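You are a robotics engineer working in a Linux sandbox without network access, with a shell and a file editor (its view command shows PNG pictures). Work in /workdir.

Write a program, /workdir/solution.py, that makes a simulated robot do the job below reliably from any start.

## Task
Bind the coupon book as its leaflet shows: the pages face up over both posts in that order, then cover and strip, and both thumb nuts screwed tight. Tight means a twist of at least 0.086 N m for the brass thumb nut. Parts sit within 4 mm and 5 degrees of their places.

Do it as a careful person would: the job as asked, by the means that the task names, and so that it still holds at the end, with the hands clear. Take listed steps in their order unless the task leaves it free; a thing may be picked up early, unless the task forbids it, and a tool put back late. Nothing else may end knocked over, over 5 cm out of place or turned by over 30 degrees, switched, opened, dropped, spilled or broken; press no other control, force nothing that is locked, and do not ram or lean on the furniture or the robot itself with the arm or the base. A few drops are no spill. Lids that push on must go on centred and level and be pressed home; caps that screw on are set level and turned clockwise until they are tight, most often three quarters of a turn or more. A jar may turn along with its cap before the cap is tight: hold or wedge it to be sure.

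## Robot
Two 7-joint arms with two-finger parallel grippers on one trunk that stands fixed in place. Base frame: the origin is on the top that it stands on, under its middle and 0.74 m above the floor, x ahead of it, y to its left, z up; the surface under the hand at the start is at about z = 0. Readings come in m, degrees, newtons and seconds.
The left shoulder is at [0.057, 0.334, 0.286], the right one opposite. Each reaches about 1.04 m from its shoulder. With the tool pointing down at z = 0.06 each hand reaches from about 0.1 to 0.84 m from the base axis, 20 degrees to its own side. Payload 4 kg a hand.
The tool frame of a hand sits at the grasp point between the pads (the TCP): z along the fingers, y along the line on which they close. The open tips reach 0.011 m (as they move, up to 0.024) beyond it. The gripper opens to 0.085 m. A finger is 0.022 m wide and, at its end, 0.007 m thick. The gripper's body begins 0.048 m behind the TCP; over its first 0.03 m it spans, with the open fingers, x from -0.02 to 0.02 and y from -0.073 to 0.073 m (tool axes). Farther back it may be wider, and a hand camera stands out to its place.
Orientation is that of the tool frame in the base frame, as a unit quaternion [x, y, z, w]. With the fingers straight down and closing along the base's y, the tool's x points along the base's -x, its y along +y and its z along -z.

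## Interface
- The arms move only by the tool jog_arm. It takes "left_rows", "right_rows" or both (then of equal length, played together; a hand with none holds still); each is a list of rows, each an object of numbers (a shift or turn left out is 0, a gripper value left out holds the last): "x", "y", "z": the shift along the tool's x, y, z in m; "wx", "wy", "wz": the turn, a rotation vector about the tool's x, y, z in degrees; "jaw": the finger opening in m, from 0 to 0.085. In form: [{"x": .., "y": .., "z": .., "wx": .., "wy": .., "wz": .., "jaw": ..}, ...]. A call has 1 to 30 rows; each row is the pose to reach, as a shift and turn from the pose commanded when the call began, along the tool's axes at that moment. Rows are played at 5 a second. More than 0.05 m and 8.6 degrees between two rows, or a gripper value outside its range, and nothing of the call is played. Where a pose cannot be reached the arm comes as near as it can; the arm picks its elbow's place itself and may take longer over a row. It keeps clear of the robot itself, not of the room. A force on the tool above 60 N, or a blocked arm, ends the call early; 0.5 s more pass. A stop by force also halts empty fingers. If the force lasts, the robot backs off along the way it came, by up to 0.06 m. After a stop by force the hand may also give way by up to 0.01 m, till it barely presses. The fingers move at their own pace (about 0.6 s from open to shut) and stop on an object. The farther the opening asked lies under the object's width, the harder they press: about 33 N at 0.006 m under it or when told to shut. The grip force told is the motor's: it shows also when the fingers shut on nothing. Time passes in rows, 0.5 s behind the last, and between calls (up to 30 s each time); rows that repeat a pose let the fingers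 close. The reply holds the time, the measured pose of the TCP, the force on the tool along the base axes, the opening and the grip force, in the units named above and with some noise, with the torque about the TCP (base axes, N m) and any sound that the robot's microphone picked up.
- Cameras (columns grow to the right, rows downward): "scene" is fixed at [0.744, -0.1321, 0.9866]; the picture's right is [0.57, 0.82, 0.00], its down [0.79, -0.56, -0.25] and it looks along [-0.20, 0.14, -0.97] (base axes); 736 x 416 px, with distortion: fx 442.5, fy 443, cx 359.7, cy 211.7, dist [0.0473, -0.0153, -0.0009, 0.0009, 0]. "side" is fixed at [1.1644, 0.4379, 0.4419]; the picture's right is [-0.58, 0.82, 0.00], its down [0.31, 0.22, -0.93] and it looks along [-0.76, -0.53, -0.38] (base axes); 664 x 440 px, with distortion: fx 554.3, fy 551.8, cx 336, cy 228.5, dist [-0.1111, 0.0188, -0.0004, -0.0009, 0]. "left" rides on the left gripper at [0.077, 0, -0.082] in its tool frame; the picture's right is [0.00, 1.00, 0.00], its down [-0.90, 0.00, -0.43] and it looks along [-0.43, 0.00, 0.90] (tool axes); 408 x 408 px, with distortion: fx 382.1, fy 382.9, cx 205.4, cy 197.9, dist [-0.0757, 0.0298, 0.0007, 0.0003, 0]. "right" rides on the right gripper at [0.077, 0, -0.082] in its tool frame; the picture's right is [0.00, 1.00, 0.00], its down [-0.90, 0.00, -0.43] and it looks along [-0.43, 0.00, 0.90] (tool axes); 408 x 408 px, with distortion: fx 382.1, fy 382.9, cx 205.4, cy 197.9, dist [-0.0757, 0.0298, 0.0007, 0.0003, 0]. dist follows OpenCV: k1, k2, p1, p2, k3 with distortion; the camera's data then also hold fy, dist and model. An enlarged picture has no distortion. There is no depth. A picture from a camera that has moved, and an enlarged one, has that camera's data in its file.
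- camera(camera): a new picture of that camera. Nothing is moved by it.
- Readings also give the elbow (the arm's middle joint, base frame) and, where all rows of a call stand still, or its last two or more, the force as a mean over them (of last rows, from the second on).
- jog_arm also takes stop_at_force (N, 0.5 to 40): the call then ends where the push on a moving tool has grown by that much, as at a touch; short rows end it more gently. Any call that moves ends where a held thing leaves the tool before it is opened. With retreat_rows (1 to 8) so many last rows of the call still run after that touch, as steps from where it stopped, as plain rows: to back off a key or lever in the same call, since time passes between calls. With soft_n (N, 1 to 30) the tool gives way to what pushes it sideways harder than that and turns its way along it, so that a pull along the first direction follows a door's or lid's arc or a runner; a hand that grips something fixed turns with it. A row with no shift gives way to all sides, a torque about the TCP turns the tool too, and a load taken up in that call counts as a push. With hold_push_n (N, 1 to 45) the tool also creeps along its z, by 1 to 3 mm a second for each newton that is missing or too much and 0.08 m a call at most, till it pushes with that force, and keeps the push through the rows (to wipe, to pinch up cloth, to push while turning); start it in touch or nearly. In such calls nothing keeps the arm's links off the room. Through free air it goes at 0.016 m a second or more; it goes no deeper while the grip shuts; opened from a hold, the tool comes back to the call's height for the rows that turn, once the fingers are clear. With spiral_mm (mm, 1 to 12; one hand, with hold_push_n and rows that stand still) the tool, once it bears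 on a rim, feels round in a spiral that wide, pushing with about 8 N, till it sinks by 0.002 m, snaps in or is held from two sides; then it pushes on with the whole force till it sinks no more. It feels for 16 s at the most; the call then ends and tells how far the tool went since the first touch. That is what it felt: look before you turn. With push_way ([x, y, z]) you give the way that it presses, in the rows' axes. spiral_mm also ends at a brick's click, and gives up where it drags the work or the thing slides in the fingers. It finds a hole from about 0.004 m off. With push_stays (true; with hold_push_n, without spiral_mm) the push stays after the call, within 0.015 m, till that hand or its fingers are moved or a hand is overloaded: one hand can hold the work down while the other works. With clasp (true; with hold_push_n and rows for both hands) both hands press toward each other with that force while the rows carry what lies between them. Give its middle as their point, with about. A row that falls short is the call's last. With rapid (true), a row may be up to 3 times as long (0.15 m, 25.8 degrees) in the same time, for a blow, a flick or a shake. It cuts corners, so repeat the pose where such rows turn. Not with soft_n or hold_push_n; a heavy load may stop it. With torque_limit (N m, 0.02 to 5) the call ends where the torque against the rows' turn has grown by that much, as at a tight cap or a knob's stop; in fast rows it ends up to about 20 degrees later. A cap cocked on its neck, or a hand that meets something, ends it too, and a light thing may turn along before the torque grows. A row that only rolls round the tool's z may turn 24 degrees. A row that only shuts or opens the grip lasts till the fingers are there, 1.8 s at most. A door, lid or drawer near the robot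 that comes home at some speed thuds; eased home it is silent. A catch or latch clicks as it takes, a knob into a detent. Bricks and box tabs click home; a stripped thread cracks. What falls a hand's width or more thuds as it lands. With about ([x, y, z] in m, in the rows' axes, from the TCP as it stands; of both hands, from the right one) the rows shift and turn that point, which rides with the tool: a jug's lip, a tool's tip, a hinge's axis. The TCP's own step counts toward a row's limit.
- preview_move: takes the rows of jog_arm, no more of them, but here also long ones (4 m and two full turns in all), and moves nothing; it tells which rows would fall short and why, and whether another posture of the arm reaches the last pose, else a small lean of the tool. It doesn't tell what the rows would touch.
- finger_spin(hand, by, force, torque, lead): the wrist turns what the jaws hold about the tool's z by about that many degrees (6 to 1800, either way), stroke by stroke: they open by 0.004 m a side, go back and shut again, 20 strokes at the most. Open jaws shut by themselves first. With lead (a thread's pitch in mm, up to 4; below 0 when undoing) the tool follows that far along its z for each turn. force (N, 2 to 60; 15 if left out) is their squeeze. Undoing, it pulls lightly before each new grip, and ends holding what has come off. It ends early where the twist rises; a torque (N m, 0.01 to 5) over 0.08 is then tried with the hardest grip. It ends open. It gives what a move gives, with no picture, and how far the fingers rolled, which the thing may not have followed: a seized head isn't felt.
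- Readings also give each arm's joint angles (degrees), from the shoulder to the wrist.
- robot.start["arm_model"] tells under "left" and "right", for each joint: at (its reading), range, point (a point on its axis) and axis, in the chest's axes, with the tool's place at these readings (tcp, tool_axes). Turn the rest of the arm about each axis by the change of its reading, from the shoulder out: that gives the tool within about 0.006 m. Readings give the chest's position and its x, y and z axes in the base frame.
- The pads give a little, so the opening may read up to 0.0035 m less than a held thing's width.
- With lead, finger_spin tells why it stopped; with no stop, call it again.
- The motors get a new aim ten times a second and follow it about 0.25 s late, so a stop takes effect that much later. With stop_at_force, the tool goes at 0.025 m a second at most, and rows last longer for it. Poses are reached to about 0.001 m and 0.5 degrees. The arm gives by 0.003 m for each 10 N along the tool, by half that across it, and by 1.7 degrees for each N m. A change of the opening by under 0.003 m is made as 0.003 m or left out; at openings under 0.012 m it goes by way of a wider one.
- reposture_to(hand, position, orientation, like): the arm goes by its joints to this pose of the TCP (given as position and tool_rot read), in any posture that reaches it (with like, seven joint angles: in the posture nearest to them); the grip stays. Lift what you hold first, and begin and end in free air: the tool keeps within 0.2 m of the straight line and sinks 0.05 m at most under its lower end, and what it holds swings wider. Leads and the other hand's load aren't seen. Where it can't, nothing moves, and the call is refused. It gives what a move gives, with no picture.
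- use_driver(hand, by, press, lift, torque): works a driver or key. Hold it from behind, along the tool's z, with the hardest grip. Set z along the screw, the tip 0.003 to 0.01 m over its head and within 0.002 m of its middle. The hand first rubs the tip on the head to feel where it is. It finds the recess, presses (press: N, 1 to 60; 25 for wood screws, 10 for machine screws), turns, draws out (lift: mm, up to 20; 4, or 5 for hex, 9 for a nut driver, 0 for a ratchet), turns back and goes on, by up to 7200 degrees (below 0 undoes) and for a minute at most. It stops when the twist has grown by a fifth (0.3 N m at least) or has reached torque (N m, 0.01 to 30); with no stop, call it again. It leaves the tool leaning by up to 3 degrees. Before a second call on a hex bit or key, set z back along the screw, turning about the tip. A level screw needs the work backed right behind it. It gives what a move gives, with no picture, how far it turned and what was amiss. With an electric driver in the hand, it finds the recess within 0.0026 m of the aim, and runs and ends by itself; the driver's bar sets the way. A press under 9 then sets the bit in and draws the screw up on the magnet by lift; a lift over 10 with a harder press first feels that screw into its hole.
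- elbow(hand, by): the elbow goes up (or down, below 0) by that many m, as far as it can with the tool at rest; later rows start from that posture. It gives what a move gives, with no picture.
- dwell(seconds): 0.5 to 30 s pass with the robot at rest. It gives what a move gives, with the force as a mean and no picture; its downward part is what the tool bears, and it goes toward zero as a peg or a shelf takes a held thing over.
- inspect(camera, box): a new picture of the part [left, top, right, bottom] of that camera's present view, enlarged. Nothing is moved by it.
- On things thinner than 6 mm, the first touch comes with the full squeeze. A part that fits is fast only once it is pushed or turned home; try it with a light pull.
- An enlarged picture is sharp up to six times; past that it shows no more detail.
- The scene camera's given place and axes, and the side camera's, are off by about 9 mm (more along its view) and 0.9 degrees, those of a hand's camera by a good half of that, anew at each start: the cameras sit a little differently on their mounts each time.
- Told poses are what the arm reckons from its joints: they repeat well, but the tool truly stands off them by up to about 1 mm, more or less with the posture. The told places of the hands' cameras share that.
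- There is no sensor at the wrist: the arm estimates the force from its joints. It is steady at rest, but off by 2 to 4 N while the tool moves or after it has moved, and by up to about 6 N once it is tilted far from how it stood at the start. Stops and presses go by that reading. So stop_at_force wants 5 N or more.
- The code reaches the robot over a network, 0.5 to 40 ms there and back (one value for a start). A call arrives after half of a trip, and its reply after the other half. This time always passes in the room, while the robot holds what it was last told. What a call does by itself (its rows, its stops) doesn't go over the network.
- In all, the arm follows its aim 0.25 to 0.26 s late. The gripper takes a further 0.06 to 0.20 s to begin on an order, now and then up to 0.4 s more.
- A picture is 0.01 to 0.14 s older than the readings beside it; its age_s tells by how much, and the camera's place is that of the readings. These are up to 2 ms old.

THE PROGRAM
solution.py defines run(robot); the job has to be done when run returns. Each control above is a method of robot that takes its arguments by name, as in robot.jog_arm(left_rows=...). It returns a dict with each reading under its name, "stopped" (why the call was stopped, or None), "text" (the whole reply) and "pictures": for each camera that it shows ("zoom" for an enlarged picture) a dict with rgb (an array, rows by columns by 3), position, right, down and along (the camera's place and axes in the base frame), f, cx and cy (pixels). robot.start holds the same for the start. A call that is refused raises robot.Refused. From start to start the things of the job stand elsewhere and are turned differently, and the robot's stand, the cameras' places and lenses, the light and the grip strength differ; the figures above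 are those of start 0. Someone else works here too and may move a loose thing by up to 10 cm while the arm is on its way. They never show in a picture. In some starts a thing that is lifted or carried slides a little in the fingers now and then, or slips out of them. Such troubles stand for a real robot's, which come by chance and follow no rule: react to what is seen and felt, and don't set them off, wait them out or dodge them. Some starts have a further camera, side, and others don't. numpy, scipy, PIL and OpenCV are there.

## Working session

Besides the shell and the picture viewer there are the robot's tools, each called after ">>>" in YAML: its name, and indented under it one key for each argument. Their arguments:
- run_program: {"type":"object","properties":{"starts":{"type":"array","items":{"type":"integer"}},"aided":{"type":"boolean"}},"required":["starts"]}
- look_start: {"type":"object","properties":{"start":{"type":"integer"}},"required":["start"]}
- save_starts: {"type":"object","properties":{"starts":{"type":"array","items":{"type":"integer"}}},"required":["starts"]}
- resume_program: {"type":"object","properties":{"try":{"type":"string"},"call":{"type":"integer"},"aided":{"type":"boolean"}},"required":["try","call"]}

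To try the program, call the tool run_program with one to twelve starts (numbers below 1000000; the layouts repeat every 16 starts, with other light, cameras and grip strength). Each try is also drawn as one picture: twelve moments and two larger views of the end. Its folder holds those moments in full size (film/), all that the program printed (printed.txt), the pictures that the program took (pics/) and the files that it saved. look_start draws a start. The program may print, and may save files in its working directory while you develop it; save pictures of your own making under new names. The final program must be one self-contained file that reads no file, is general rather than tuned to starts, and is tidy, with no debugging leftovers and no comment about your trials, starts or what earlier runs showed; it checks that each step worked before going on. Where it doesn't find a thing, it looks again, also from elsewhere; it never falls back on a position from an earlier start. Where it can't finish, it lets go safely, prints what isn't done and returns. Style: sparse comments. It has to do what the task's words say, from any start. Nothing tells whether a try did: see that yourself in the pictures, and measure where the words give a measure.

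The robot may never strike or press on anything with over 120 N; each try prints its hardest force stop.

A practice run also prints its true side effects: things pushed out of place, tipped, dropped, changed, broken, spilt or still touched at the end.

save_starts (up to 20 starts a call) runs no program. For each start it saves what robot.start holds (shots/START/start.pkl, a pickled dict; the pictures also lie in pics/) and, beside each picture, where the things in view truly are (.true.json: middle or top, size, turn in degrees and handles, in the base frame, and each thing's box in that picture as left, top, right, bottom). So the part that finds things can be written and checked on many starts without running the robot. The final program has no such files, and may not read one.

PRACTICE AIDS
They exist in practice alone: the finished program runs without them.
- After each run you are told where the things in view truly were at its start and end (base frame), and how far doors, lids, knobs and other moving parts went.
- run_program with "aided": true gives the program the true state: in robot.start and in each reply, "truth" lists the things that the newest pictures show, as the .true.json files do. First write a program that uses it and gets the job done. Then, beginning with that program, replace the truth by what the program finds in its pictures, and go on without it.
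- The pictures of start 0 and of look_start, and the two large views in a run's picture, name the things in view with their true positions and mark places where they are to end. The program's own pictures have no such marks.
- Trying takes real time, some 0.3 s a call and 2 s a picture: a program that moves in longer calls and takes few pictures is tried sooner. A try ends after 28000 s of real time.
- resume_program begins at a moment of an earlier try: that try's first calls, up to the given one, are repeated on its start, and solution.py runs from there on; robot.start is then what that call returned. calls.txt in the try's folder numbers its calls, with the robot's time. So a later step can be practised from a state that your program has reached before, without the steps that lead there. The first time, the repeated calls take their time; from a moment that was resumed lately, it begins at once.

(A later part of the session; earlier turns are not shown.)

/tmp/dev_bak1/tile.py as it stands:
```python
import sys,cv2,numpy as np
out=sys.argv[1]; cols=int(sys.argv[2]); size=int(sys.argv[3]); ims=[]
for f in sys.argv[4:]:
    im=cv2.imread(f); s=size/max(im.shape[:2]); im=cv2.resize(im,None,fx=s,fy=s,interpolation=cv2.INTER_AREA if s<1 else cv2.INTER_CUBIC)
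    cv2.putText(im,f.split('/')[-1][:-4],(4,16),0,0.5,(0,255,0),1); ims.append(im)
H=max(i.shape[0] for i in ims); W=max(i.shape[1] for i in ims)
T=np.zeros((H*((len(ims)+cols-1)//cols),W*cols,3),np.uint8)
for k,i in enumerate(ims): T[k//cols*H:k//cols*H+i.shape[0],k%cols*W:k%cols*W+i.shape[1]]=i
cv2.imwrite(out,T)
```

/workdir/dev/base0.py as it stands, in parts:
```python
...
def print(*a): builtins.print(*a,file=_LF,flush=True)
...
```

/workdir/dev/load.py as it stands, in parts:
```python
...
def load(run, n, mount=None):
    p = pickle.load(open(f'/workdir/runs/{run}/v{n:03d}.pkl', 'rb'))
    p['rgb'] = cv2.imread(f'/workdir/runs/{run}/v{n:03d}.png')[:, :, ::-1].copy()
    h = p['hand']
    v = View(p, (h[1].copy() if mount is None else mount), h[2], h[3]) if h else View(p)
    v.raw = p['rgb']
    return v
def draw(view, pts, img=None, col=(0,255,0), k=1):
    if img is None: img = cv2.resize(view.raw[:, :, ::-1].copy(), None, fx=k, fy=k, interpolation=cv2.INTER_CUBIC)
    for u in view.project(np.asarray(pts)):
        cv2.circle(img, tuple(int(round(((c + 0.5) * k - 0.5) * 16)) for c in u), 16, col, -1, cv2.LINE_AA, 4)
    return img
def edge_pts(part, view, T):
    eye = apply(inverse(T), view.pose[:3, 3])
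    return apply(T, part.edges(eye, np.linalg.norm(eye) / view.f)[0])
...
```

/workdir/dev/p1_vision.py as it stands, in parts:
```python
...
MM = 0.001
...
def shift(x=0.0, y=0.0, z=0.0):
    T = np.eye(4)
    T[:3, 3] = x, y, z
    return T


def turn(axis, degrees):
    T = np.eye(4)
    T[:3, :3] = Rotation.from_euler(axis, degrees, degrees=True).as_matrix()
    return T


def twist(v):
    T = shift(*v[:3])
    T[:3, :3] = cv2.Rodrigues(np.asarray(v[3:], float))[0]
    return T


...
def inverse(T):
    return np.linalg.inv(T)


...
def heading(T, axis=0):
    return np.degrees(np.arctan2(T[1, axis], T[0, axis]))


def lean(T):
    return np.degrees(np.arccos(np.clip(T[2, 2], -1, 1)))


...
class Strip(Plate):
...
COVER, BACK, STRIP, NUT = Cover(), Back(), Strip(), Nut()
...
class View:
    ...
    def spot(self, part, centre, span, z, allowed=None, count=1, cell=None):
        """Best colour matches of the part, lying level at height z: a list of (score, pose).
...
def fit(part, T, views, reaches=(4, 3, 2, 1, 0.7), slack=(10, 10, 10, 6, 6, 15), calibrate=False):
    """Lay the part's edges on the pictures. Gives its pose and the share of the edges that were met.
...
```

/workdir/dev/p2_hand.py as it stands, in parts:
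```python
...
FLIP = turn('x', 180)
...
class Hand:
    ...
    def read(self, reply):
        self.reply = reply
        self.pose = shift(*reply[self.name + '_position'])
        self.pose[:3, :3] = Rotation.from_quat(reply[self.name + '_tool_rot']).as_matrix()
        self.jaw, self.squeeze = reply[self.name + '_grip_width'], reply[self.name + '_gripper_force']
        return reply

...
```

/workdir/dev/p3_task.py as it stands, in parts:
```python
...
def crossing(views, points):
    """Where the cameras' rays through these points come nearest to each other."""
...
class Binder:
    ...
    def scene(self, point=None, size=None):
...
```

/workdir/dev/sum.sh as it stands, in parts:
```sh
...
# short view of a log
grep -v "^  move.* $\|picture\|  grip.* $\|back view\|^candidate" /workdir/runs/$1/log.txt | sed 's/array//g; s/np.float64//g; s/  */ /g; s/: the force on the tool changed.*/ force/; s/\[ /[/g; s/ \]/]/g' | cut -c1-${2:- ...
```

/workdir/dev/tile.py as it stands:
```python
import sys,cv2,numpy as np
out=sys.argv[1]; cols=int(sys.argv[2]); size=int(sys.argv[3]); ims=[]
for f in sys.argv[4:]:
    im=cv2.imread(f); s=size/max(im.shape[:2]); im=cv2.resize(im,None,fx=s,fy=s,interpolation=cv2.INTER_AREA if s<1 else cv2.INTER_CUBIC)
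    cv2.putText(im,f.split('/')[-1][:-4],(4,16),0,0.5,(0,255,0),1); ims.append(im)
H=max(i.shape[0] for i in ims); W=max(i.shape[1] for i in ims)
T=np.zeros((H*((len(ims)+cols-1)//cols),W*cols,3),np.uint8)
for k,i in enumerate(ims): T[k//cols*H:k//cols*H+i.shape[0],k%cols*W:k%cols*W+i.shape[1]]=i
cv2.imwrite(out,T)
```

```bash
cd /workdir && grep -n "" runs/017_start15/log.txt | sed 's/array//g; s/np.float64//g; s/  */ /g' | awk -F: '$1>0' | grep -n -A40 "held strip \[-0.97" | cut -c1-230 | head -70
```

```text
250:250:held strip [-0.97 0.62 18.89] [-0.56 -0.17 -0.48] 0.883 (0, 0, 0) was [-0.35 0. 18.29]
251-251:posts [-0. -0.43 -0.04 -0. -0.43 0.05] 0.783 (0, 0)
252-252: move left [379.49 99.91 75.91] miss [0.61 0.11 0.3 ] [-0.01 -0.17 -0.12] F [-0.8, -0.1, 0.9] jaw 0.056 21.8 q [ 6. 39. -42. 114. -142. -42. -71.] 412.3 
253-253: move left [379.49 99.91 72.91] miss [-0.09 -0.39 -0.1 ] [-0.01 -0.17 -0.12] F [-0.8, -0.2, 0.8] jaw 0.056 21.3 q [ 7. 39. -42. 114. -142. -41. -72.] 413.0 
254-254: move left [379.49 99.91 70.41] miss [-0.09 0.82 0.08] [-0.01 -0.17 -0.12] F [-0.7, 0.0, 0.6] jaw 0.056 21.1 q [ 7. 40. -41. 114. -141. -41. -72.] 413.7 
255-255: move left [379.49 99.91 35.4 ] miss [-0.79 -0.28 -0.3 ] [-0.01 -0.17 -0.12] F [-0.5, -0.5, 0.2] jaw 0.056 21.5 q [ 10. 43. -37. 116. -137. -35. -76.] 417.8 
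256-256: picture 73
257-257: move left [379.49 99.91 77.91] miss [-0.1 -0.38 0.2 ] [-0.01 -0.17 -0.12] F [0.6, 0.1, 0.1] jaw 0.056 21.0 q [ 6. 39. -42. 114. -142. -42. -71.] 422.4 
258-258: move left [391.49 99.52 81.9 ] miss [-0.59 -0.29 -0.7 ] [-0.01 -0.17 -0.12] F [0.3, 0.1, 1.7] jaw 0.056 21.5 q [ 5. 39. -42. 112. -143. -43. -69.] 423.6 
259-259: picture 74
260-260:held strip [-0.64 0.74 18.51] [-0.32 -0.02 -0.37] 0.881 (0, 0, 0) was [-0.97 0.62 18.89]
261-261:posts [ 0.5 -0.51 -0.06 0.53 -0.51 0.03] 0.768 (0, 0)
262-262: move left [379.25 99.79 75.5 ] miss [ 0.34 -0.61 0.31] [-0.25 -0.32 -0.19] F [1.3, 0.1, 2.1] jaw 0.056 21.3 q [ 6. 39. -42. 114. -142. -42. -71.] 426.4 
263-263: move left [379.25 99.79 72.5 ] miss [ 0.06 0.89 -0.41] [-0.25 -0.32 -0.19] F [1.1, -0.4, 1.5] jaw 0.056 21.4 q [ 7. 39. -41. 114. -142. -41. -72.] 427.1 
264-264: move left [379.25 99.79 70. ] miss [ 0.05 -0.01 0.1 ] [-0.25 -0.32 -0.19] F [1.6, -0.7, 0.8] jaw 0.056 21.3 q [ 7. 39. -41. 114. -141. -41. -72.] 427.8 
265-265: move left [379.25 99.79 35.01] miss [ 0.25 -0.41 -0.01] [-0.25 -0.32 -0.19] F [0.0, 0.5, 2.5] jaw 0.056 21.4 q [ 10. 43. -37. 116. -137. -35. -75.] 431.9 
266-266: picture 75
267-267: move left [379.25 99.79 77.5 ] miss [-0.16 -0.7 0.71] [-0.25 -0.32 -0.19] F [1.3, -1.0, -0.8] jaw 0.056 21.4 q [ 6. 38. -42. 114. -142. -42. -71.] 436.6 
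268-268: move left [391.77 99.31 81.51] miss [ 0.13 -0.49 -0.31] [-0.25 -0.32 -0.23] F [0.0, -0.6, 0.0] jaw 0.056 21.3 q [ 5. 39. -42. 112. -143. -43. -69.] 437.8 
269-269: picture 76
270-270:held strip [-0.56 1.03 18.67] [-0.26 0.1 -0.33] 0.885 (0, 0, 0) was [-0.64 0.74 18.51]
271-271:posts [ 0.47 -0.58 -0.23 0.48 -0.58 -0.14] 0.776 (0, 0)
272-272: move left [379.33 99.56 75.49] miss [-0.63 0.07 0.22] [-0.2 0.01 -0.26] F [1.0, -1.4, -0.4] jaw 0.056 21.4 q [ 7. 38. -41. 114. -142. -41. -72.] 440.6 
273-273: move left [379.33 99.56 72.49] miss [-0.33 0.46 -0.39] [-0.2 -0.1 -0.26] F [0.9, -0.4, -0.2] jaw 0.056 21.4 q [ 7. 39. -41. 114. -142. -41. -72.] 441.3 
274-274: move left [379.33 99.56 69.99] miss [ 0.26 -0.54 0.82] [-0.2 -0.1 -0.26] F [1.3, -0.6, -0.4] jaw 0.056 21.6 q [ 7. 39. -41. 114. -141. -40. -72.] 442.0 
275-275: move left [379.33 99.56 35.17] miss [ 0.37 -0.05 -0.37] [-0.2 -0.1 -0.26] F [0.8, -0.9, 0.5] jaw 0.056 21.9 q [ 11. 43. -36. 116. -137. -35. -76.] 446.9 
276-276: picture 77
277-277: move left [379.33 99.56 77.49] miss [0.47 0.06 0.31] [-0.2 0.01 -0.26] F [1.5, -0.9, 0.0] jaw 0.056 21.3 q [ 6. 39. -42. 114. -141. -42. -72.] 451.9 
278-278: move left [379.33 99.56 85. ] miss [ 0.06 -0.24 -0.2 ] [-0.2 0.01 -0.26] F [1.7, -0.7, -0.1] jaw 0.056 21.1 q [ 6. 38. -43. 114. -142. -43. -71.] 452.6 
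279-279:lay 0.024 [439.1 409.04 31.17] -179.862 10.972
280-280: move left [439.1 409.04 85. ] miss [ 0.49 -0.07 -1.4 ] [-0.23 0.23 -0.02] F [1.9, -2.0, 0.1] jaw 0.056 21.6 q [ -43. 39. -46. 115. -140. -44. -27.] 456.4 
281-281: preview every row is in reach
282-282: move left [439.1 409.04 43.17] miss [ 0.3 -0.37 -1.86] [-0.34 -0.12 -0.02] F [0.5, 0.4, 0.2] jaw 0.056 21.2 q [ -40. 43. -41. 116. -134. -38. -32.] 457.5 
283-283: move left [439.1 409.04 25.17] miss [ 0.68 -0.12 6.34] [-0.34 -0.12 -0.02] F [0.8, -0.5, 0.9] jaw 0.056 21.4 q [ -39. 44. -40. 116. -132. -37. -33.] 460.9 stopped in row 10 (left hand): the force on the tool changed by as
284-284: move left [439.8 409.2 31.9] miss [ 0.1 -0. -0.4] [0. 0. 0.] F [0.9, -0.6, 0.5] jaw 0.056 21.1 q [ -39. 44. -40. 116. -132. -37. -33.] 461.7 
285-285: grip 0.064 -> 0.064 0.1 [0.9, -0.5, 0.3] 
286-286: move left [439.1 409.04 85. ] miss [-0.8 1.04 0.01] [ 0.23 0.23 -0.14] F [0.3, -0.3, 1.5] jaw 0.064 0.0 q [ -43. 38. -46. 115. -140. -44. -28.] 465.3 
287-287: move left [470.41 100.14 130. ] miss [-0.41 1.04 -0.99] [ 0.34 0.12 -0.14] F [1.0, 0.0, -0.4] jaw 0.085 0.1 q [ 2. 41. -45. 96. -146. -58. -59.] 468.0 
288-288: picture 78
289-289:back view [440.74 99.75 10.02] 0.98
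290-290:book (([ 0.34, -0.32]), (-0.12424571284257128))
```

```bash
cd /workdir && python3 dev/tile.py /tmp/a.png 4 400 runs/017_start15/v072.png runs/017_start15/v073.png runs/017_start15/v075.png runs/017_start15/v077.png && cat > /tmp/t.py <<'E'
exec(open('/workdir/dev/load.py').read())
for n in (72,73,75,77):
    v = load('017_start15', n)
    held = shift(-0.97*MM,0.62*MM,18.89*MM) @ FLIP
    T, met = fit(STRIP, v.tool @ held, [v], reaches=(3, 2, 1.5, 1, 0.7, 0.5), slack=(3,1,1.5,3,3,3))
    print(n, (inverse(v.tool)@T)[:3,3]*1000, met, v.jaw)
E
python3 /tmp/t.py
```

```text
72 [-0.76  0.76 18.64] 0.8849291151013572 0.056
73 [-1.11  0.51 19.21] 0.35284678229427985 0.056
75 [-1.05  0.42 19.22] 0.36620877908195903 0.056
77 [-1.37  0.56 19.34] 0.4068308367782285 0.056
```

View /tmp/a.png

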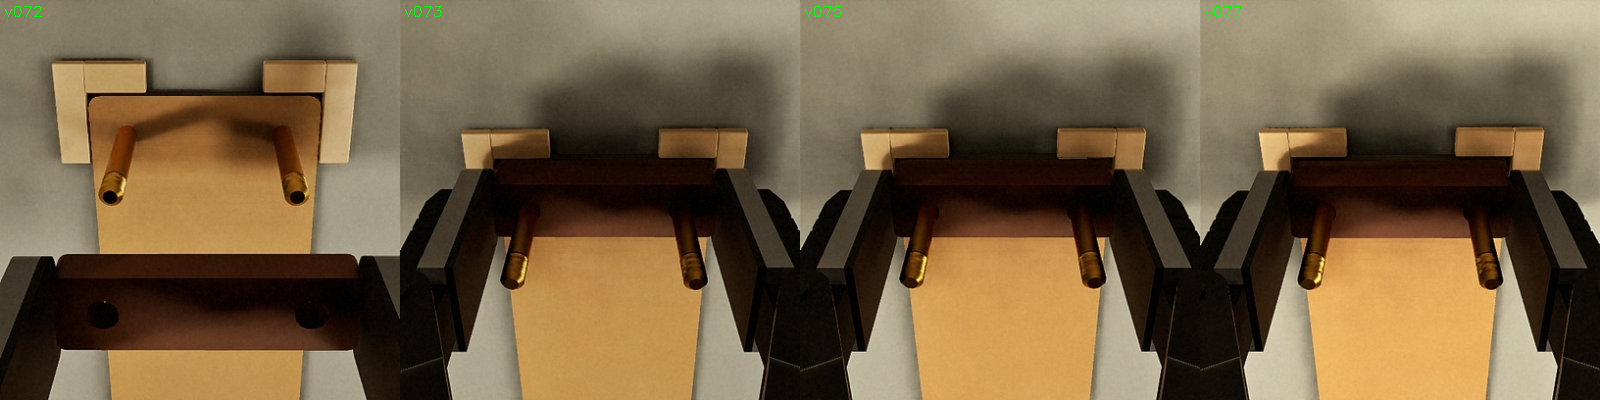

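```bash
cd /workdir && grep -n "picture\|held nut\|sunk\|pull" runs/017_start15/log.txt | tail -24 | cut -c1-150; ls runs/017_start15/v1*.png | tail -8
```

```text
424:  picture 109
426:  picture 110
429:  picture 111
434:  picture 112
449:  picture 113
452:  picture 114
454:  picture 115
459:  picture 116
466:  picture 117
467:held nut [ 2.52  0.14 17.91] [  -2.89   -0.39 -150.26] 0.87 (0, 0, 0) was [-0.1   0.   17.91]
473:sunk 0.359
475:  picture 118
478:  picture 119
480:pull -0.039
483:  picture 120
484:held nut [-11.63  -0.15  17.95] [  -3.12   -0.25 -150.26] 0.665 (-9, -3, 0) was [ 2.52  0.14 17.95]
486:  picture 121
487:held nut [ 2.35  0.26 17.95] [ -19.12    4.13 -149.21] 0.508 (9, 3, 12) was [-11.63  -0.15  17.95]
489:  picture 122
490:held nut [ 2.03 -0.03 17.95] [ -20.      4.51 -149.09] 0.795 (0, 3, 0) was [ 2.35  0.26 17.95]
496:sunk 1.292
498:  picture 123
501:  picture 124
503:pull 3.641
runs/017_start15/v117.png
runs/017_start15/v118.png
runs/017_start15/v119.png
runs/017_start15/v120.png
runs/017_start15/v121.png
runs/017_start15/v122.png
runs/017_start15/v123.png
runs/017_start15/v124.png
```

```bash
cd /workdir && cat > /tmp/t.py <<'E'
exec(open('/workdir/dev/load.py').read())
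ims=[]
def H(p, r): 
    return twist(np.r_[np.array(p)*MM, np.radians(r)]) @ FLIP
for n,held in ((117,H([2.52,0.14,17.91],[-2.89,-0.39,-150.26])),(118,H([2.52,0.14,17.91],[-2.89,-0.39,-150.26])),(119,H([2.52,0.14,17.91],[-2.89,-0.39,-150.26])),(120,H([-11.63,-0.15,17.95],[-3.12,-0.25,-150.26])),(121,H([2.35,0.26,17.95],[-19.12,4.13,-149.21])),(122,H([2.03,-0.03,17.95],[-20,4.51,-149.09]))):
    v = load('017_start15', n)
    ims.append(cv2.resize(draw(v, edge_pts(NUT, v, v.tool@held)),(500,500)))
cv2.imwrite('/tmp/a.png', np.vstack([np.hstack(ims[:3]),np.hstack(ims[3:])]))
E
python3 /tmp/t.py
```

```text
(no output)
```

View /tmp/a.png

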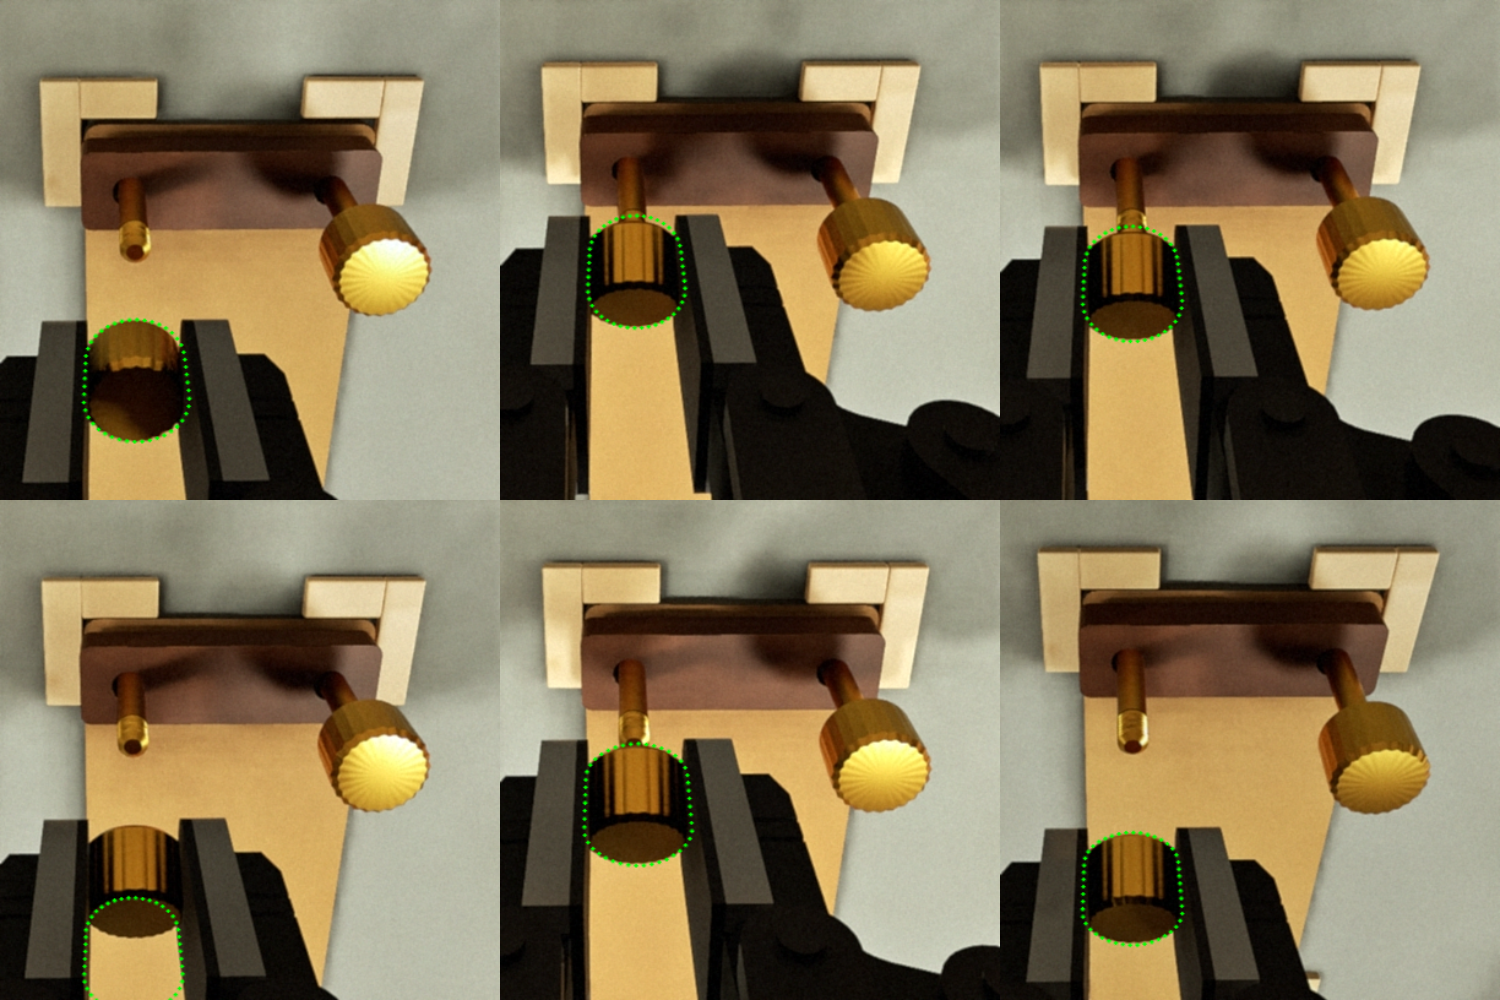

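```bash
cd /workdir && ls shots/15/pics shots/15; python3 - <<'E'
import json,glob,numpy as np
for s in (0,15):
    f=glob.glob(f'shots/{s}/pics/*scene*.true.json')[0]
    d=json.load(open(f))
    print(s)
    for t in (d if isinstance(d,list) else d.get('things',d)):
        print('  ',json.dumps(t)[:230])
E
python3 -c "
import cv2,glob
a=cv2.imread(glob.glob('/workdir/shots/15/pics/*scene.png')[0]);b=cv2.imread(glob.glob('/workdir/shots/0/pics/*scene.png')[0])
import numpy as np
cv2.imwrite('/tmp/a.png',cv2.resize(np.vstack([a,b]),None,fx=1.7,fy=1.7,interpolation=cv2.INTER_CUBIC))"
```

```text
shots/15:
pics
start.pkl

shots/15/pics:
000_left.json
000_left.png
000_left.true.json
000_right.json
000_right.png
000_right.true.json
000_scene.json
000_scene.png
000_scene.true.json
000_side.json
000_side.png
000_side.true.json
0
   {"name": "purple coupon page", "centre": [0.504, 0.167, 0.019], "size": [0.056, 0.147, 0.002], "yaw": 43.0, "tilt": 0, "foot_top_z": [0.018, 0.02], "box": [384, 125, 419, 188]}
   {"name": "blue coupon page", "centre": [0.379, -0.195, 0.019], "size": [0.056, 0.147, 0.002], "yaw": 48.0, "tilt": 0, "foot_top_z": [0.018, 0.02], "box": [220, 164, 257, 230]}
   {"name": "teal coupon page", "centre": [0.69, 0.116, 0.019], "size": [0.056, 0.147, 0.002], "yaw": 47.0, "tilt": 0, "foot_top_z": [0.018, 0.02], "box": [416, 200, 447, 266]}
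   {"name": "green coupon page", "centre": [0.328, -0.01, 0.019], "size": [0.056, 0.147, 0.002], "yaw": 42.0, "tilt": 0, "foot_top_z": [0.018, 0.02], "box": [276, 106, 315, 166]}
   {"name": "yellow coupon page", "centre": [0.622, 0.049, 0.019], "size": [0.056, 0.147, 0.002], "yaw": 42.0, "tilt": 0, "foot_top_z": [0.018, 0.02], "box": [370, 191, 408, 256]}
   {"name": "orange coupon page", "centre": [0.261, -0.077, 0.019], "size": [0.056, 0.147, 0.002], "yaw": 47.0, "tilt": 0, "foot_top_z": [0.018, 0.02], "box": [243, 99, 274, 158]}
   {"name": "red coupon page", "centre": [0.572, 0.235, 0.019], "size": [0.056, 0.147, 0.002], "yaw": 48.0, "tilt": 0, "foot_top_z": [0.018, 0.02], "box": [427, 132, 457, 192]}
   {"name": "cream heart cover", "centre": [0.443, -0.125, 0.02], "size": [0.056, 0.14, 0.003], "yaw": 47.0, "tilt": 0, "foot_top_z": [0.018, 0.021], "box": [262, 172, 298, 235]}
   {"name": "walnut binding strip", "centre": [0.553, -0.109, 0.013], "size": [0.056, 0.016, 0.008], "yaw": -66.0, "tilt": 0, "foot_top_z": [0.009, 0.017], "box": [303, 227, 322, 252]}
   {"name": "brass thumb nut", "centre": [0.488, -0.071, 0.015], "size": [0.015, 0.015, 0.012], "yaw": 95.0, "tilt": 0, "foot_top_z": [0.009, 0.021], "box": [308, 203, 315, 210]}
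   {"name": "brass thumb nut", "centre": [0.533, -0.013, 0.015], "size": [0.015, 0.015, 0.012], "yaw": -31.0, "tilt": 0, "foot_top_z": [0.009, 0.021], "box": [340, 204, 348, 213]}
   {"name": "coupon book leaflet", "centre": [0.284, 0.242, 0.133], "size": [0.42, 0.193, 0.265], "yaw": 47.0, "tilt": 0, "foot_top_z": [0.0, 0.265], "box": [277, -2, 477, 119]}
   {"name": "coupon book back", "centre": [0.453, 0.042, 0.027], "size": [0.056, 0.14, 0.036], "yaw": 45.0, "tilt": 0, "foot_top_z": [0.009, 0.045], "box": [326, 136, 361, 199]}
   {"name": "coupon book board", "centre": [0.474, 0.021, 0.009], "size": [0.8, 0.34, 0.018], "yaw": 45.0, "tilt": 0, "foot_top_z": [0.0, 0.018], "box": [150, 91, 523, 287]}
15
   {"name": "purple coupon page", "centre": [0.389, 0.225, 0.019], "size": [0.056, 0.147, 0.002], "yaw": 88.0, "tilt": 0, "foot_top_z": [0.018, 0.02], "box": [360, 108, 401, 165]}
   {"name": "blue coupon page", "centre": [0.555, -0.12, 0.019], "size": [0.056, 0.147, 0.002], "yaw": 93.0, "tilt": 0, "foot_top_z": [0.018, 0.02], "box": [240, 217, 284, 282]}
   {"name": "teal coupon page", "centre": [0.556, 0.32, 0.019], "size": [0.056, 0.147, 0.002], "yaw": 92.0, "tilt": 0, "foot_top_z": [0.018, 0.02], "box": [420, 155, 468, 216]}
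   {"name": "green coupon page", "centre": [0.388, -0.025, 0.019], "size": [0.056, 0.147, 0.002], "yaw": 87.0, "tilt": 0, "foot_top_z": [0.018, 0.02], "box": [262, 140, 299, 200]}
   {"name": "yellow coupon page", "centre": [0.556, 0.225, 0.019], "size": [0.056, 0.147, 0.002], "yaw": 87.0, "tilt": 0, "foot_top_z": [0.018, 0.02], "box": [385, 168, 427, 231]}
   {"name": "orange coupon page", "centre": [0.388, -0.12, 0.019], "size": [0.056, 0.147, 0.002], "yaw": 92.0, "tilt": 0, "foot_top_z": [0.018, 0.02], "box": [221, 153, 262, 215]}
   {"name": "red coupon page", "centre": [0.389, 0.32, 0.019], "size": [0.056, 0.147, 0.002], "yaw": 93.0, "tilt": 0, "foot_top_z": [0.018, 0.02], "box": [395, 95, 439, 155]}
   {"name": "cream heart cover", "centre": [0.552, -0.025, 0.02], "size": [0.056, 0.14, 0.003], "yaw": 92.0, "tilt": 0, "foot_top_z": [0.018, 0.021], "box": [280, 203, 324, 268]}
   {"name": "walnut binding strip", "centre": [0.657, 0.073, 0.008], "size": [0.056, 0.016, 0.008], "yaw": -85.0, "tilt": 90, "foot_top_z": [0.0, 0.016], "box": [347, 257, 371, 272]}
   {"name": "brass thumb nut", "centre": [0.656, -0.011, 0.007], "size": [0.015, 0.015, 0.012], "yaw": 86.0, "tilt": 90, "foot_top_z": [-0.002, 0.016], "box": [319, 273, 327, 281]}
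   {"name": "brass thumb nut", "centre": [0.57, 0.168, 0.015], "size": [0.015, 0.015, 0.012], "yaw": -98.0, "tilt": 0, "foot_top_z": [0.009, 0.021], "box": [382, 210, 388, 218]}
   {"name": "coupon book leaflet", "centre": [0.178, 0.017, 0.133], "size": [0.42, 0.193, 0.265], "yaw": 94.0, "tilt": 0, "foot_top_z": [0.0, 0.265], "box": [132, -3, 365, 158]}
   {"name": "coupon book back", "centre": [0.44, 0.1, 0.027], "size": [0.056, 0.14, 0.036], "yaw": 90.0, "tilt": 0, "foot_top_z": [0.009, 0.045], "box": [318, 143, 359, 204]}
   {"name": "coupon book board", "centre": [0.47, 0.1, 0.009], "size": [0.8, 0.34, 0.018], "yaw": 90.0, "tilt": 0, "foot_top_z": [0.0, 0.018], "box": [157, 73, 531, 316]}
```

View /tmp/a.png

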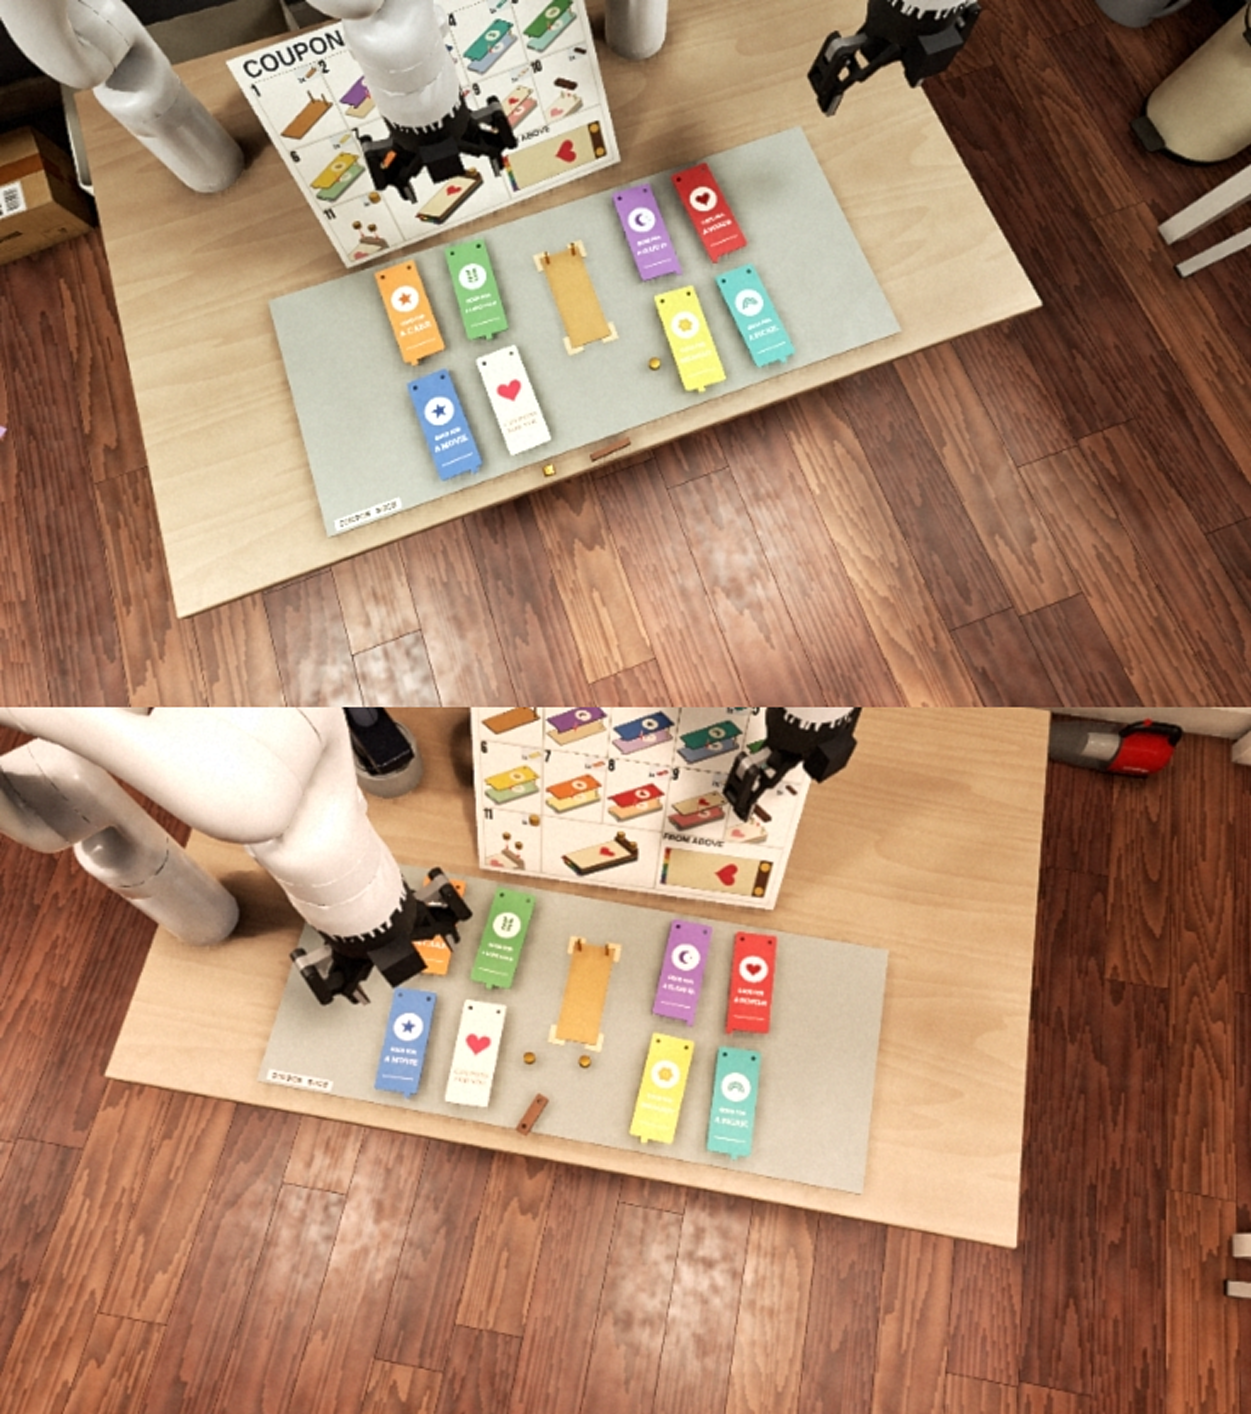

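```bash
cd /workdir && for r in runs/01[2-7]*; do echo $r; awk '/picture/{a=b;b=$2} /^fit strip/{print "  ",a,b,$0}' $r/log.txt | sed 's/  */ /g' | cut -c1-200 | awk '{m=0; for(i=NF-11;i<=NF;i++){x=$i; gsub(/[\[\]]/,"",x); if(x+0>m)m=x+0}; if(m>0.47) print}'; done; grep -c . runs/013_start0/log.txt; grep -n "strip" runs/013_start0/log.txt | cut -c1-200
```

```text
runs/012_start9
runs/013_start0
 57 58 fit strip [ 551.92 -107.77 9.92] [ 552.71 -108.97 12.9 ] 114.959 0.521 [0.93 0.39 0.93 0.22 0.41 0.16 0.34 0.17 0.47 0.21 0.29 0.35]
runs/013_start15
 124 125 fit strip [657.93 117.57 -22.63] [652.15 117.96 -23.27] 89.573 86.378 [0.19 0.21 0.3 0.25 0.31 0.12 0.54 0.11 0.3 0.26 0.3 0.4 ]
 165 166 fit strip [644.63 423.77 14. ] [643.14 425.31 13.71] 90.136 74.093 [0.23 0.23 0.05 0.05 0.24 0.22 0.23 0.5 0.25 0.23 0.04 0.04]
 169 170 fit strip [645. 380.26 14.07] [642.99 379.99 14.06] 90.275 74.367 [0.23 0.22 0.04 0.05 0.22 0.22 0.44 0.5 0.22 0.22 0.04 0.22]
 177 178 fit strip [645.08 265.41 14.09] [643.21 265.13 13.97] 90.284 74.31 [0.22 0.22 0.05 0.05 0.23 0.22 0.22 0.5 0.22 0.22 0.04 0.04]
 181 182 fit strip [645.95 205.98 9.29] [644.27 205.85 9.09] 90.265 74.439 [0.22 0.22 0.05 0.05 0.24 0.22 0.22 0.49 0.22 0.21 0.04 0.04]
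runs/013_start3
 56 57 fit strip [583.61 82.68 14. ] [582.81 82.95 13.16] 164.726 0.351 [0.88 0.88 0.88 0.49 0.39 0.2 0.47 0.15 0.31 0.2 0.88 0.38]
runs/014_start3
runs/015_start3
runs/016_start3
runs/017_start15
 65 66 fit strip [655.64 74.91 1.57] [657.46 73.45 6.26] 94.999 94.934 [0.35 0.17 0.41 0.2 0.26 0.19 0.27 0.18 0.64 0.15 0.16 0.15]
 69 70 fit strip [442.81 402.82 10.12] [441.75 402.36 13.52] -150.061 0.373 [0.93 0.19 0.93 0.13 0.46 0.16 0.2 0.16 0.38 0.14 0.93 0.14]
 80 81 fit strip [438. 410.21 22.57] [438.91 410.39 17.69] -88.164 7.276 [0.16 0.6 0.16 0.59 0.19 0.45 0.15 0.44 0.14 0.39 0.13 0.46]
 84 85 fit strip [439.48 414.3 14.15] [439.45 415.65 13.72] 92.089 0.399 [0.85 0.84 0.26 0.26 0.16 0.34 0.18 0.52 0.23 0.52 0.65 0.65]
474
291:candidate strip 0.82 [ 553.66 -111.11   16.  ] 20.0
292:candidate strip 0.59 [250.58  46.46  16.  ] 140.0
293:candidate strip 0.52 [228.08  23.96  16.  ] 130.0
294:candidate strip 0.5 [ 579.91 -128.61   16.  ] 130.0
295:candidate strip 0.48 [309.91 106.39  16.  ] 140.0
296:candidate strip 0.47 [ 557.41 -149.86   16.  ] 140.0
297:candidate strip 0.47 [ 529.33 -178.54   16.  ] 130.0
298:candidate strip 0.43 [ 506.83 -199.79   16.  ] 130.0
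299:candidate strip 0.32 [675.49 -33.68  16.  ] 140.0
308:small strip [(np.float64(0.91), array([ 553.66, -109.86])), (np.float64(0.41), array([ 572.41, -158.61])), (np.float64(0.41), array([ 597.41, -133.61]))]
313:fit strip [ 551.92 -107.77    9.92] [ 552.71 -108.97   12.9 ] 114.959 0.521 [0.93 0.39 0.93 0.22 0.41 0.16 0.34 0.17 0.47 0.21 0.29 0.35]
314:grasp strip [ 552.55 -108.98   30.57] -155.04 0.521 room 7.206 roll 0.537 of 10
324:held strip (array([-0.55, -0.19, 17.3 ]), array([  0.75,  -0.47, 179.85])) 0.909 (0, 0, 0) was [-0.36  0.   17.6 ]
331:held strip (array([-0.24,  0.05, 16.8 ]), array([  1.69,   0.15, 179.58])) 0.614 (9, -3, 12) was [-0.55 -0.19 17.3 ]
337:seated strip [ 0.6  -1.02 -0.65  0.44 -1.02 -0.22] 0.217 1.789 [0.69 0.68 0.21] True
381:strip under nut [-0.18  1.5  -0.27] 0.784
400:strip under nut [-0.19  0.44 -0.32] 0.817
443:strip under nut [-0.18  0.34 -0.15] 0.669
465:strip under nut [ 0.35  0.33 -0.25] 0.705
```

```bash
cd /workdir && cat > /tmp/t.py <<'E'
exec(open('/workdir/dev/load.py').read())
ims=[]
for run,n in (('017_start15',65),('017_start15',66),('017_start15',80),('017_start15',81),('017_start15',84),('017_start15',85)):
    v = load(run, n)
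    ims.append(cv2.resize(v.raw[:,:,::-1],(500,500)))
cv2.imwrite('/tmp/a.png', np.vstack([np.hstack(ims[:3]),np.hstack(ims[3:])]))
E
python3 /tmp/t.py; ls runs; grep -n "picture" runs/013_start0/log.txt | sed -n 56,66p
```

```text
002_start1
003_start2
004_start2
004_start4
005_start10
005_start15
005_start4
005_start5
006_start9
007_start9
008_start9
009_start9
010_start9
011_start9
012_start9
013_start0
013_start15
013_start3
014_start3
015_start3
016_start3
017_start15
307:  picture 56
310:  picture 57
312:  picture 58
316:  picture 59
323:  picture 60
330:  picture 61
336:  picture 62
339:  picture 63
340:  picture 64
341:  picture 65
349:  picture 66
```

View /tmp/a.png

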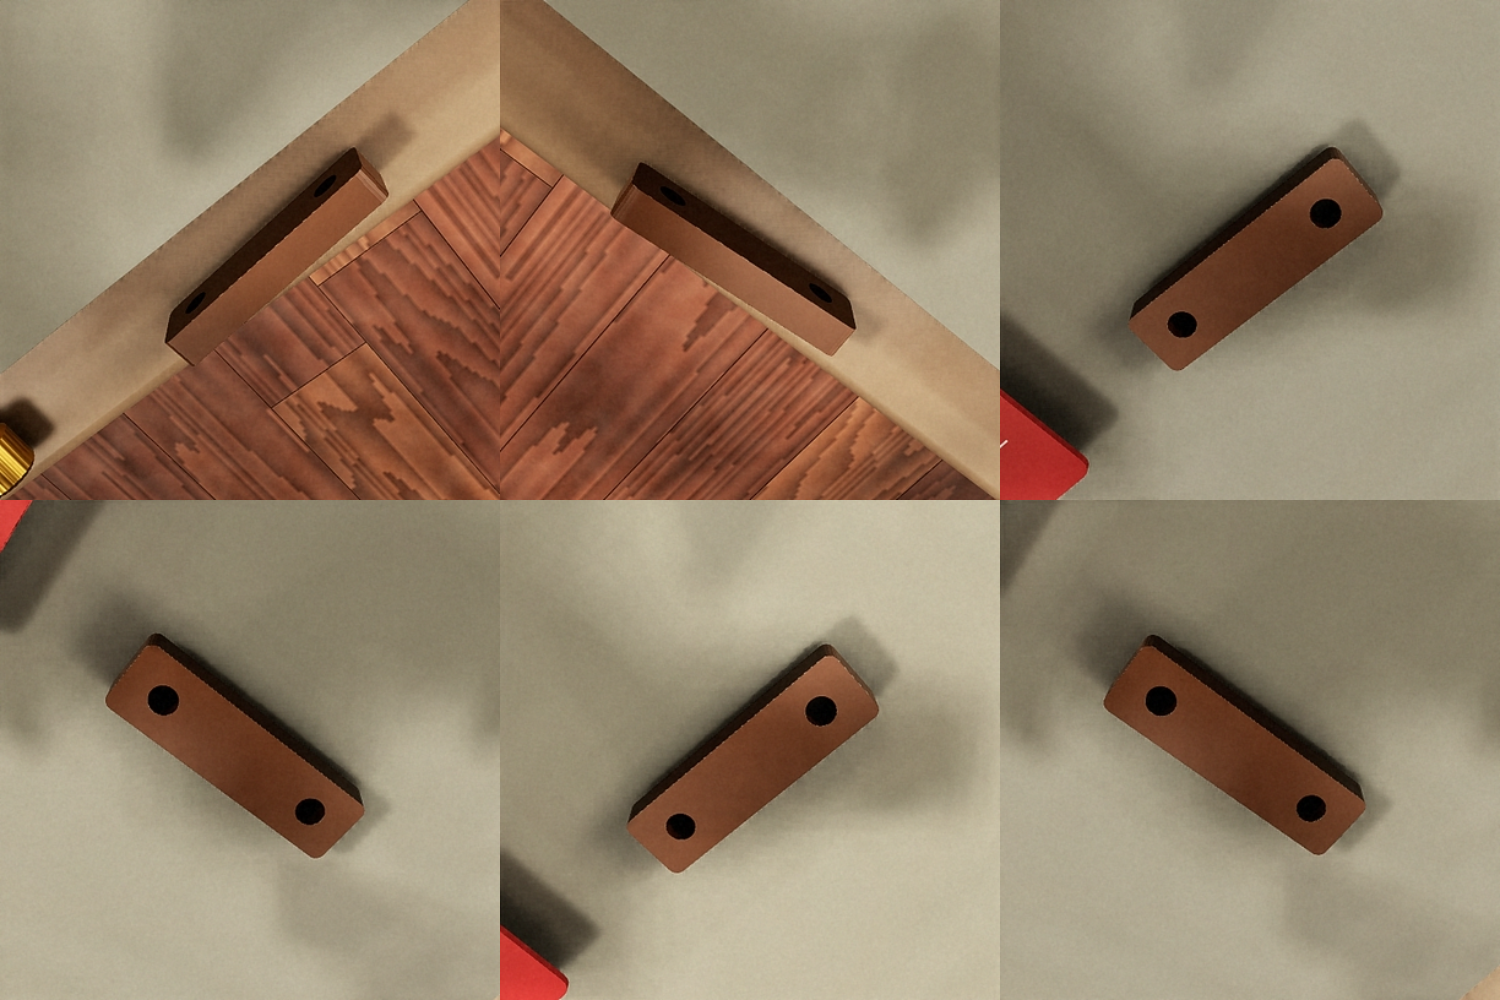

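```bash
cd /workdir && cat > /tmp/t.py <<'E'
exec(open('/workdir/dev/load.py').read())
import time
pairs=[('013_start0',57,(552.7,-109)),('013_start3',56,(582.8,83)),('017_start15',65,(657,73)),('017_start15',69,(441.7,402.4)),('017_start15',80,(439,410)),('017_start15',84,(439.5,415.6)),
 ('013_start15',124,(657,117)),('013_start15',165,(644,424)),('013_start15',169,(645,380))]
def search(views, centres, yaw):
    mean=np.mean(centres,0)
    places=[crossing(views, centres), mean]
    starts=[shift(*p) @ turn('z', yaw) @ turn('y', tip) for p in places for tip in range(0,180,30)]
    fits=[fit(STRIP, T, views, reaches=(4,4,3,3,2.5,2), slack=(6,6,10,12,20,20)) for T in starts]
    fits=[fit(STRIP, T, views, reaches=(2.5,2,1.5,1,0.7), slack=(4,4,6,12,12,12)) for T,_ in fits]
    return fits
for mode in ('lin','sqrt','log'):
    print(mode)
    Strip.channels = {'lin':lambda s,v:v.rgb,'sqrt':lambda s,v:18*np.sqrt(v.rgb+4),'log':lambda s,v:80*np.log(v.rgb+15)}[mode]
    for run,n,xy in pairs:
        views=[load(run,n),load(run,n+1)]
        sp=[v.spot(STRIP,np.array(xy)*MM,0.02,0.014) for v in views]
        if not all(sp): print(run,n,'nospot'); continue
        centres=[s[0][1][:3,3] for s in sp]
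        t=time.time()
        fits=search(views,centres,heading(sp[1][0][1]))
        T,m=max(fits,key=lambda p:p[1])
        print(' ',run,n,T[:3,3]*1000,round(heading(T,1),1),round(lean(T),1),np.array([m for _,m in fits]),round(time.time()-t,1))
    out=[]
    for n in (72,73,75,77):
        v = load('017_start15', n)
        held = shift(-0.97*MM,0.62*MM,18.89*MM) @ FLIP
        T, met = fit(STRIP, v.tool @ held, [v], reaches=(3, 2, 1.5, 1, 0.7, 0.5), slack=(3,1,1.5,3,3,3))
        print('  held',n, (inverse(v.tool)@T)[:3,3]*1000, round(met,2))
    for n in (60,61):
        v = load('013_start0', n)
        held = shift(-0.36*MM,0*MM,17.6*MM) @ FLIP
        T, met = fit(STRIP, v.tool @ held, [v], reaches=(3, 2, 1.5, 1, 0.7, 0.5), slack=(3,1,1.5,3,3,3))
        print('  held',n, (inverse(v.tool)@T)[:3,3]*1000, round(met,2))
E
python3 /tmp/t.py
```

```text
lin
  013_start0 57 [ 552.7  -108.97   12.91] 115.0 0.5 [0.89 0.93 0.17 0.33 0.23 0.35 0.81 0.93 0.14 0.31 0.27 0.37] 1.4
  013_start3 56 [582.81  82.95  13.17] 164.7 179.6 [0.88 0.88 0.39 0.28 0.88 0.88 0.88 0.88 0.39 0.26 0.88 0.88] 1.4
  017_start15 65 [657.66  73.44   7.62] 94.9 90.0 [0.37 0.39 0.24 0.91 0.91 0.43 0.42 0.41 0.44 0.91 0.91 0.35] 1.3
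  017_start15 69 [441.74 402.37  13.53] -150.1 0.3 [0.93 0.93 0.46 0.45 0.38 0.93 0.93 0.46 0.46 0.45 0.38 0.93] 1.3
  017_start15 80 [440.87 409.21  13.24] 90.4 0.1 [0.77 0.48 0.48 0.48 0.47 0.59 0.77 0.48 0.48 0.47 0.48 0.59] 1.3
  017_start15 84 [439.45 415.65  13.72] 92.1 0.4 [0.85 0.51 0.51 0.5  0.52 0.65 0.85 0.53 0.53 0.51 0.52 0.56] 1.3
  013_start15 124 [655.54  89.77  10.34] 91.1 88.8 [0.17 0.24 0.1  0.47 0.33 0.07 0.17 0.24 0.1  0.47 0.33 0.07] 1.4
013_start15 165 nospot
013_start15 169 nospot
  held 72 [-0.76  0.76 18.64] 0.88
  held 73 [-1.11  0.51 19.21] 0.35
  held 75 [-1.05  0.42 19.22] 0.37
  held 77 [-1.37  0.56 19.34] 0.41
  held 60 [-0.55 -0.19 17.3 ] 0.91
  held 61 [-0.3   0.11 16.87] 0.61
sqrt
  013_start0 57 [ 552.71 -108.96   12.89] 115.0 0.8 [0.95 0.95 0.15 0.37 0.26 0.39 0.95 0.95 0.17 0.37 0.29 0.4 ] 1.4
  013_start3 56 [582.75  82.95  13.19] 164.7 0.8 [0.85 0.84 0.4  0.18 0.43 0.84 0.84 0.85 0.4  0.18 0.43 0.84] 1.7
  017_start15 65 [657.7   73.42   7.53] 95.0 89.9 [0.38 0.43 0.25 0.92 0.92 0.31 0.42 0.42 0.44 0.92 0.92 0.27] 1.3
  017_start15 69 [441.73 402.36  13.54] -150.1 179.5 [0.96 0.49 0.49 0.47 0.42 0.96 0.96 0.48 0.49 0.48 0.42 0.96] 1.5
  017_start15 80 [440.87 409.21  13.21] 90.3 0.1 [0.86 0.49 0.35 0.46 0.49 0.59 0.86 0.49 0.37 0.49 0.49 0.59] 1.6
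  017_start15 84 [439.44 415.65  13.69] 92.1 0.4 [0.92 0.54 0.52 0.51 0.52 0.65 0.53 0.52 0.34 0.51 0.51 0.56] 1.3
  013_start15 124 [649.23  96.12  10.21] 89.8 132.2 [0.16 0.24 0.1  0.21 0.32 0.33 0.16 0.24 0.1  0.21 0.32 0.33] 1.3
013_start15 165 nospot
013_start15 169 nospot
  held 72 [-1.07  0.68 19.04] 0.94
  held 73 [-0.58  0.65 18.56] 0.6
  held 75 [-1.03  0.44 19.21] 0.58
  held 77 [-1.27  0.58 19.24] 0.64
  held 60 [-0.93 -0.22 17.77] 0.93
  held 61 [-0.51 -0.12 17.14] 0.82
log
  013_start0 57 [ 552.71 -108.96   12.87] 115.0 0.9 [0.91 0.91 0.17 0.37 0.3  0.39 0.91 0.91 0.16 0.32 0.29 0.4 ] 1.4
  013_start3 56 [582.7   82.96  13.21] 164.7 1.0 [0.78 0.78 0.37 0.17 0.48 0.78 0.78 0.78 0.37 0.16 0.36 0.78] 1.4
  017_start15 65 [657.73  73.41   7.47] 95.0 89.8 [0.42 0.41 0.25 0.91 0.92 0.46 0.42 0.42 0.43 0.92 0.92 0.32] 1.3
  017_start15 69 [441.71 402.35  13.55] -150.1 179.4 [0.95 0.48 0.48 0.48 0.42 0.95 0.95 0.48 0.48 0.48 0.43 0.95] 1.3
  017_start15 80 [440.86 409.21  13.2 ] 90.3 0.1 [0.87 0.49 0.34 0.49 0.5  0.59 0.87 0.49 0.32 0.51 0.49 0.59] 1.3
  017_start15 84 [439.44 415.65  13.66] 92.1 0.4 [0.94 0.55 0.31 0.52 0.52 0.64 0.54 0.53 0.39 0.53 0.52 0.64] 1.3
  013_start15 124 [648.11  99.28  13.87] 88.8 129.2 [0.15 0.23 0.11 0.2  0.32 0.17 0.15 0.23 0.11 0.2  0.32 0.17] 1.4
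013_start15 165 nospot
013_start15 169 nospot
  held 72 [-1.17  0.67 19.17] 0.95
  held 73 [-0.48  0.66 18.46] 0.67
  held 75 [-1.02  0.44 19.2 ] 0.64
  held 77 [-1.29  0.58 19.27] 0.71
  held 60 [-1.16 -0.22 18.06] 0.93
  held 61 [-0.68 -0.2  17.37] 0.85
```

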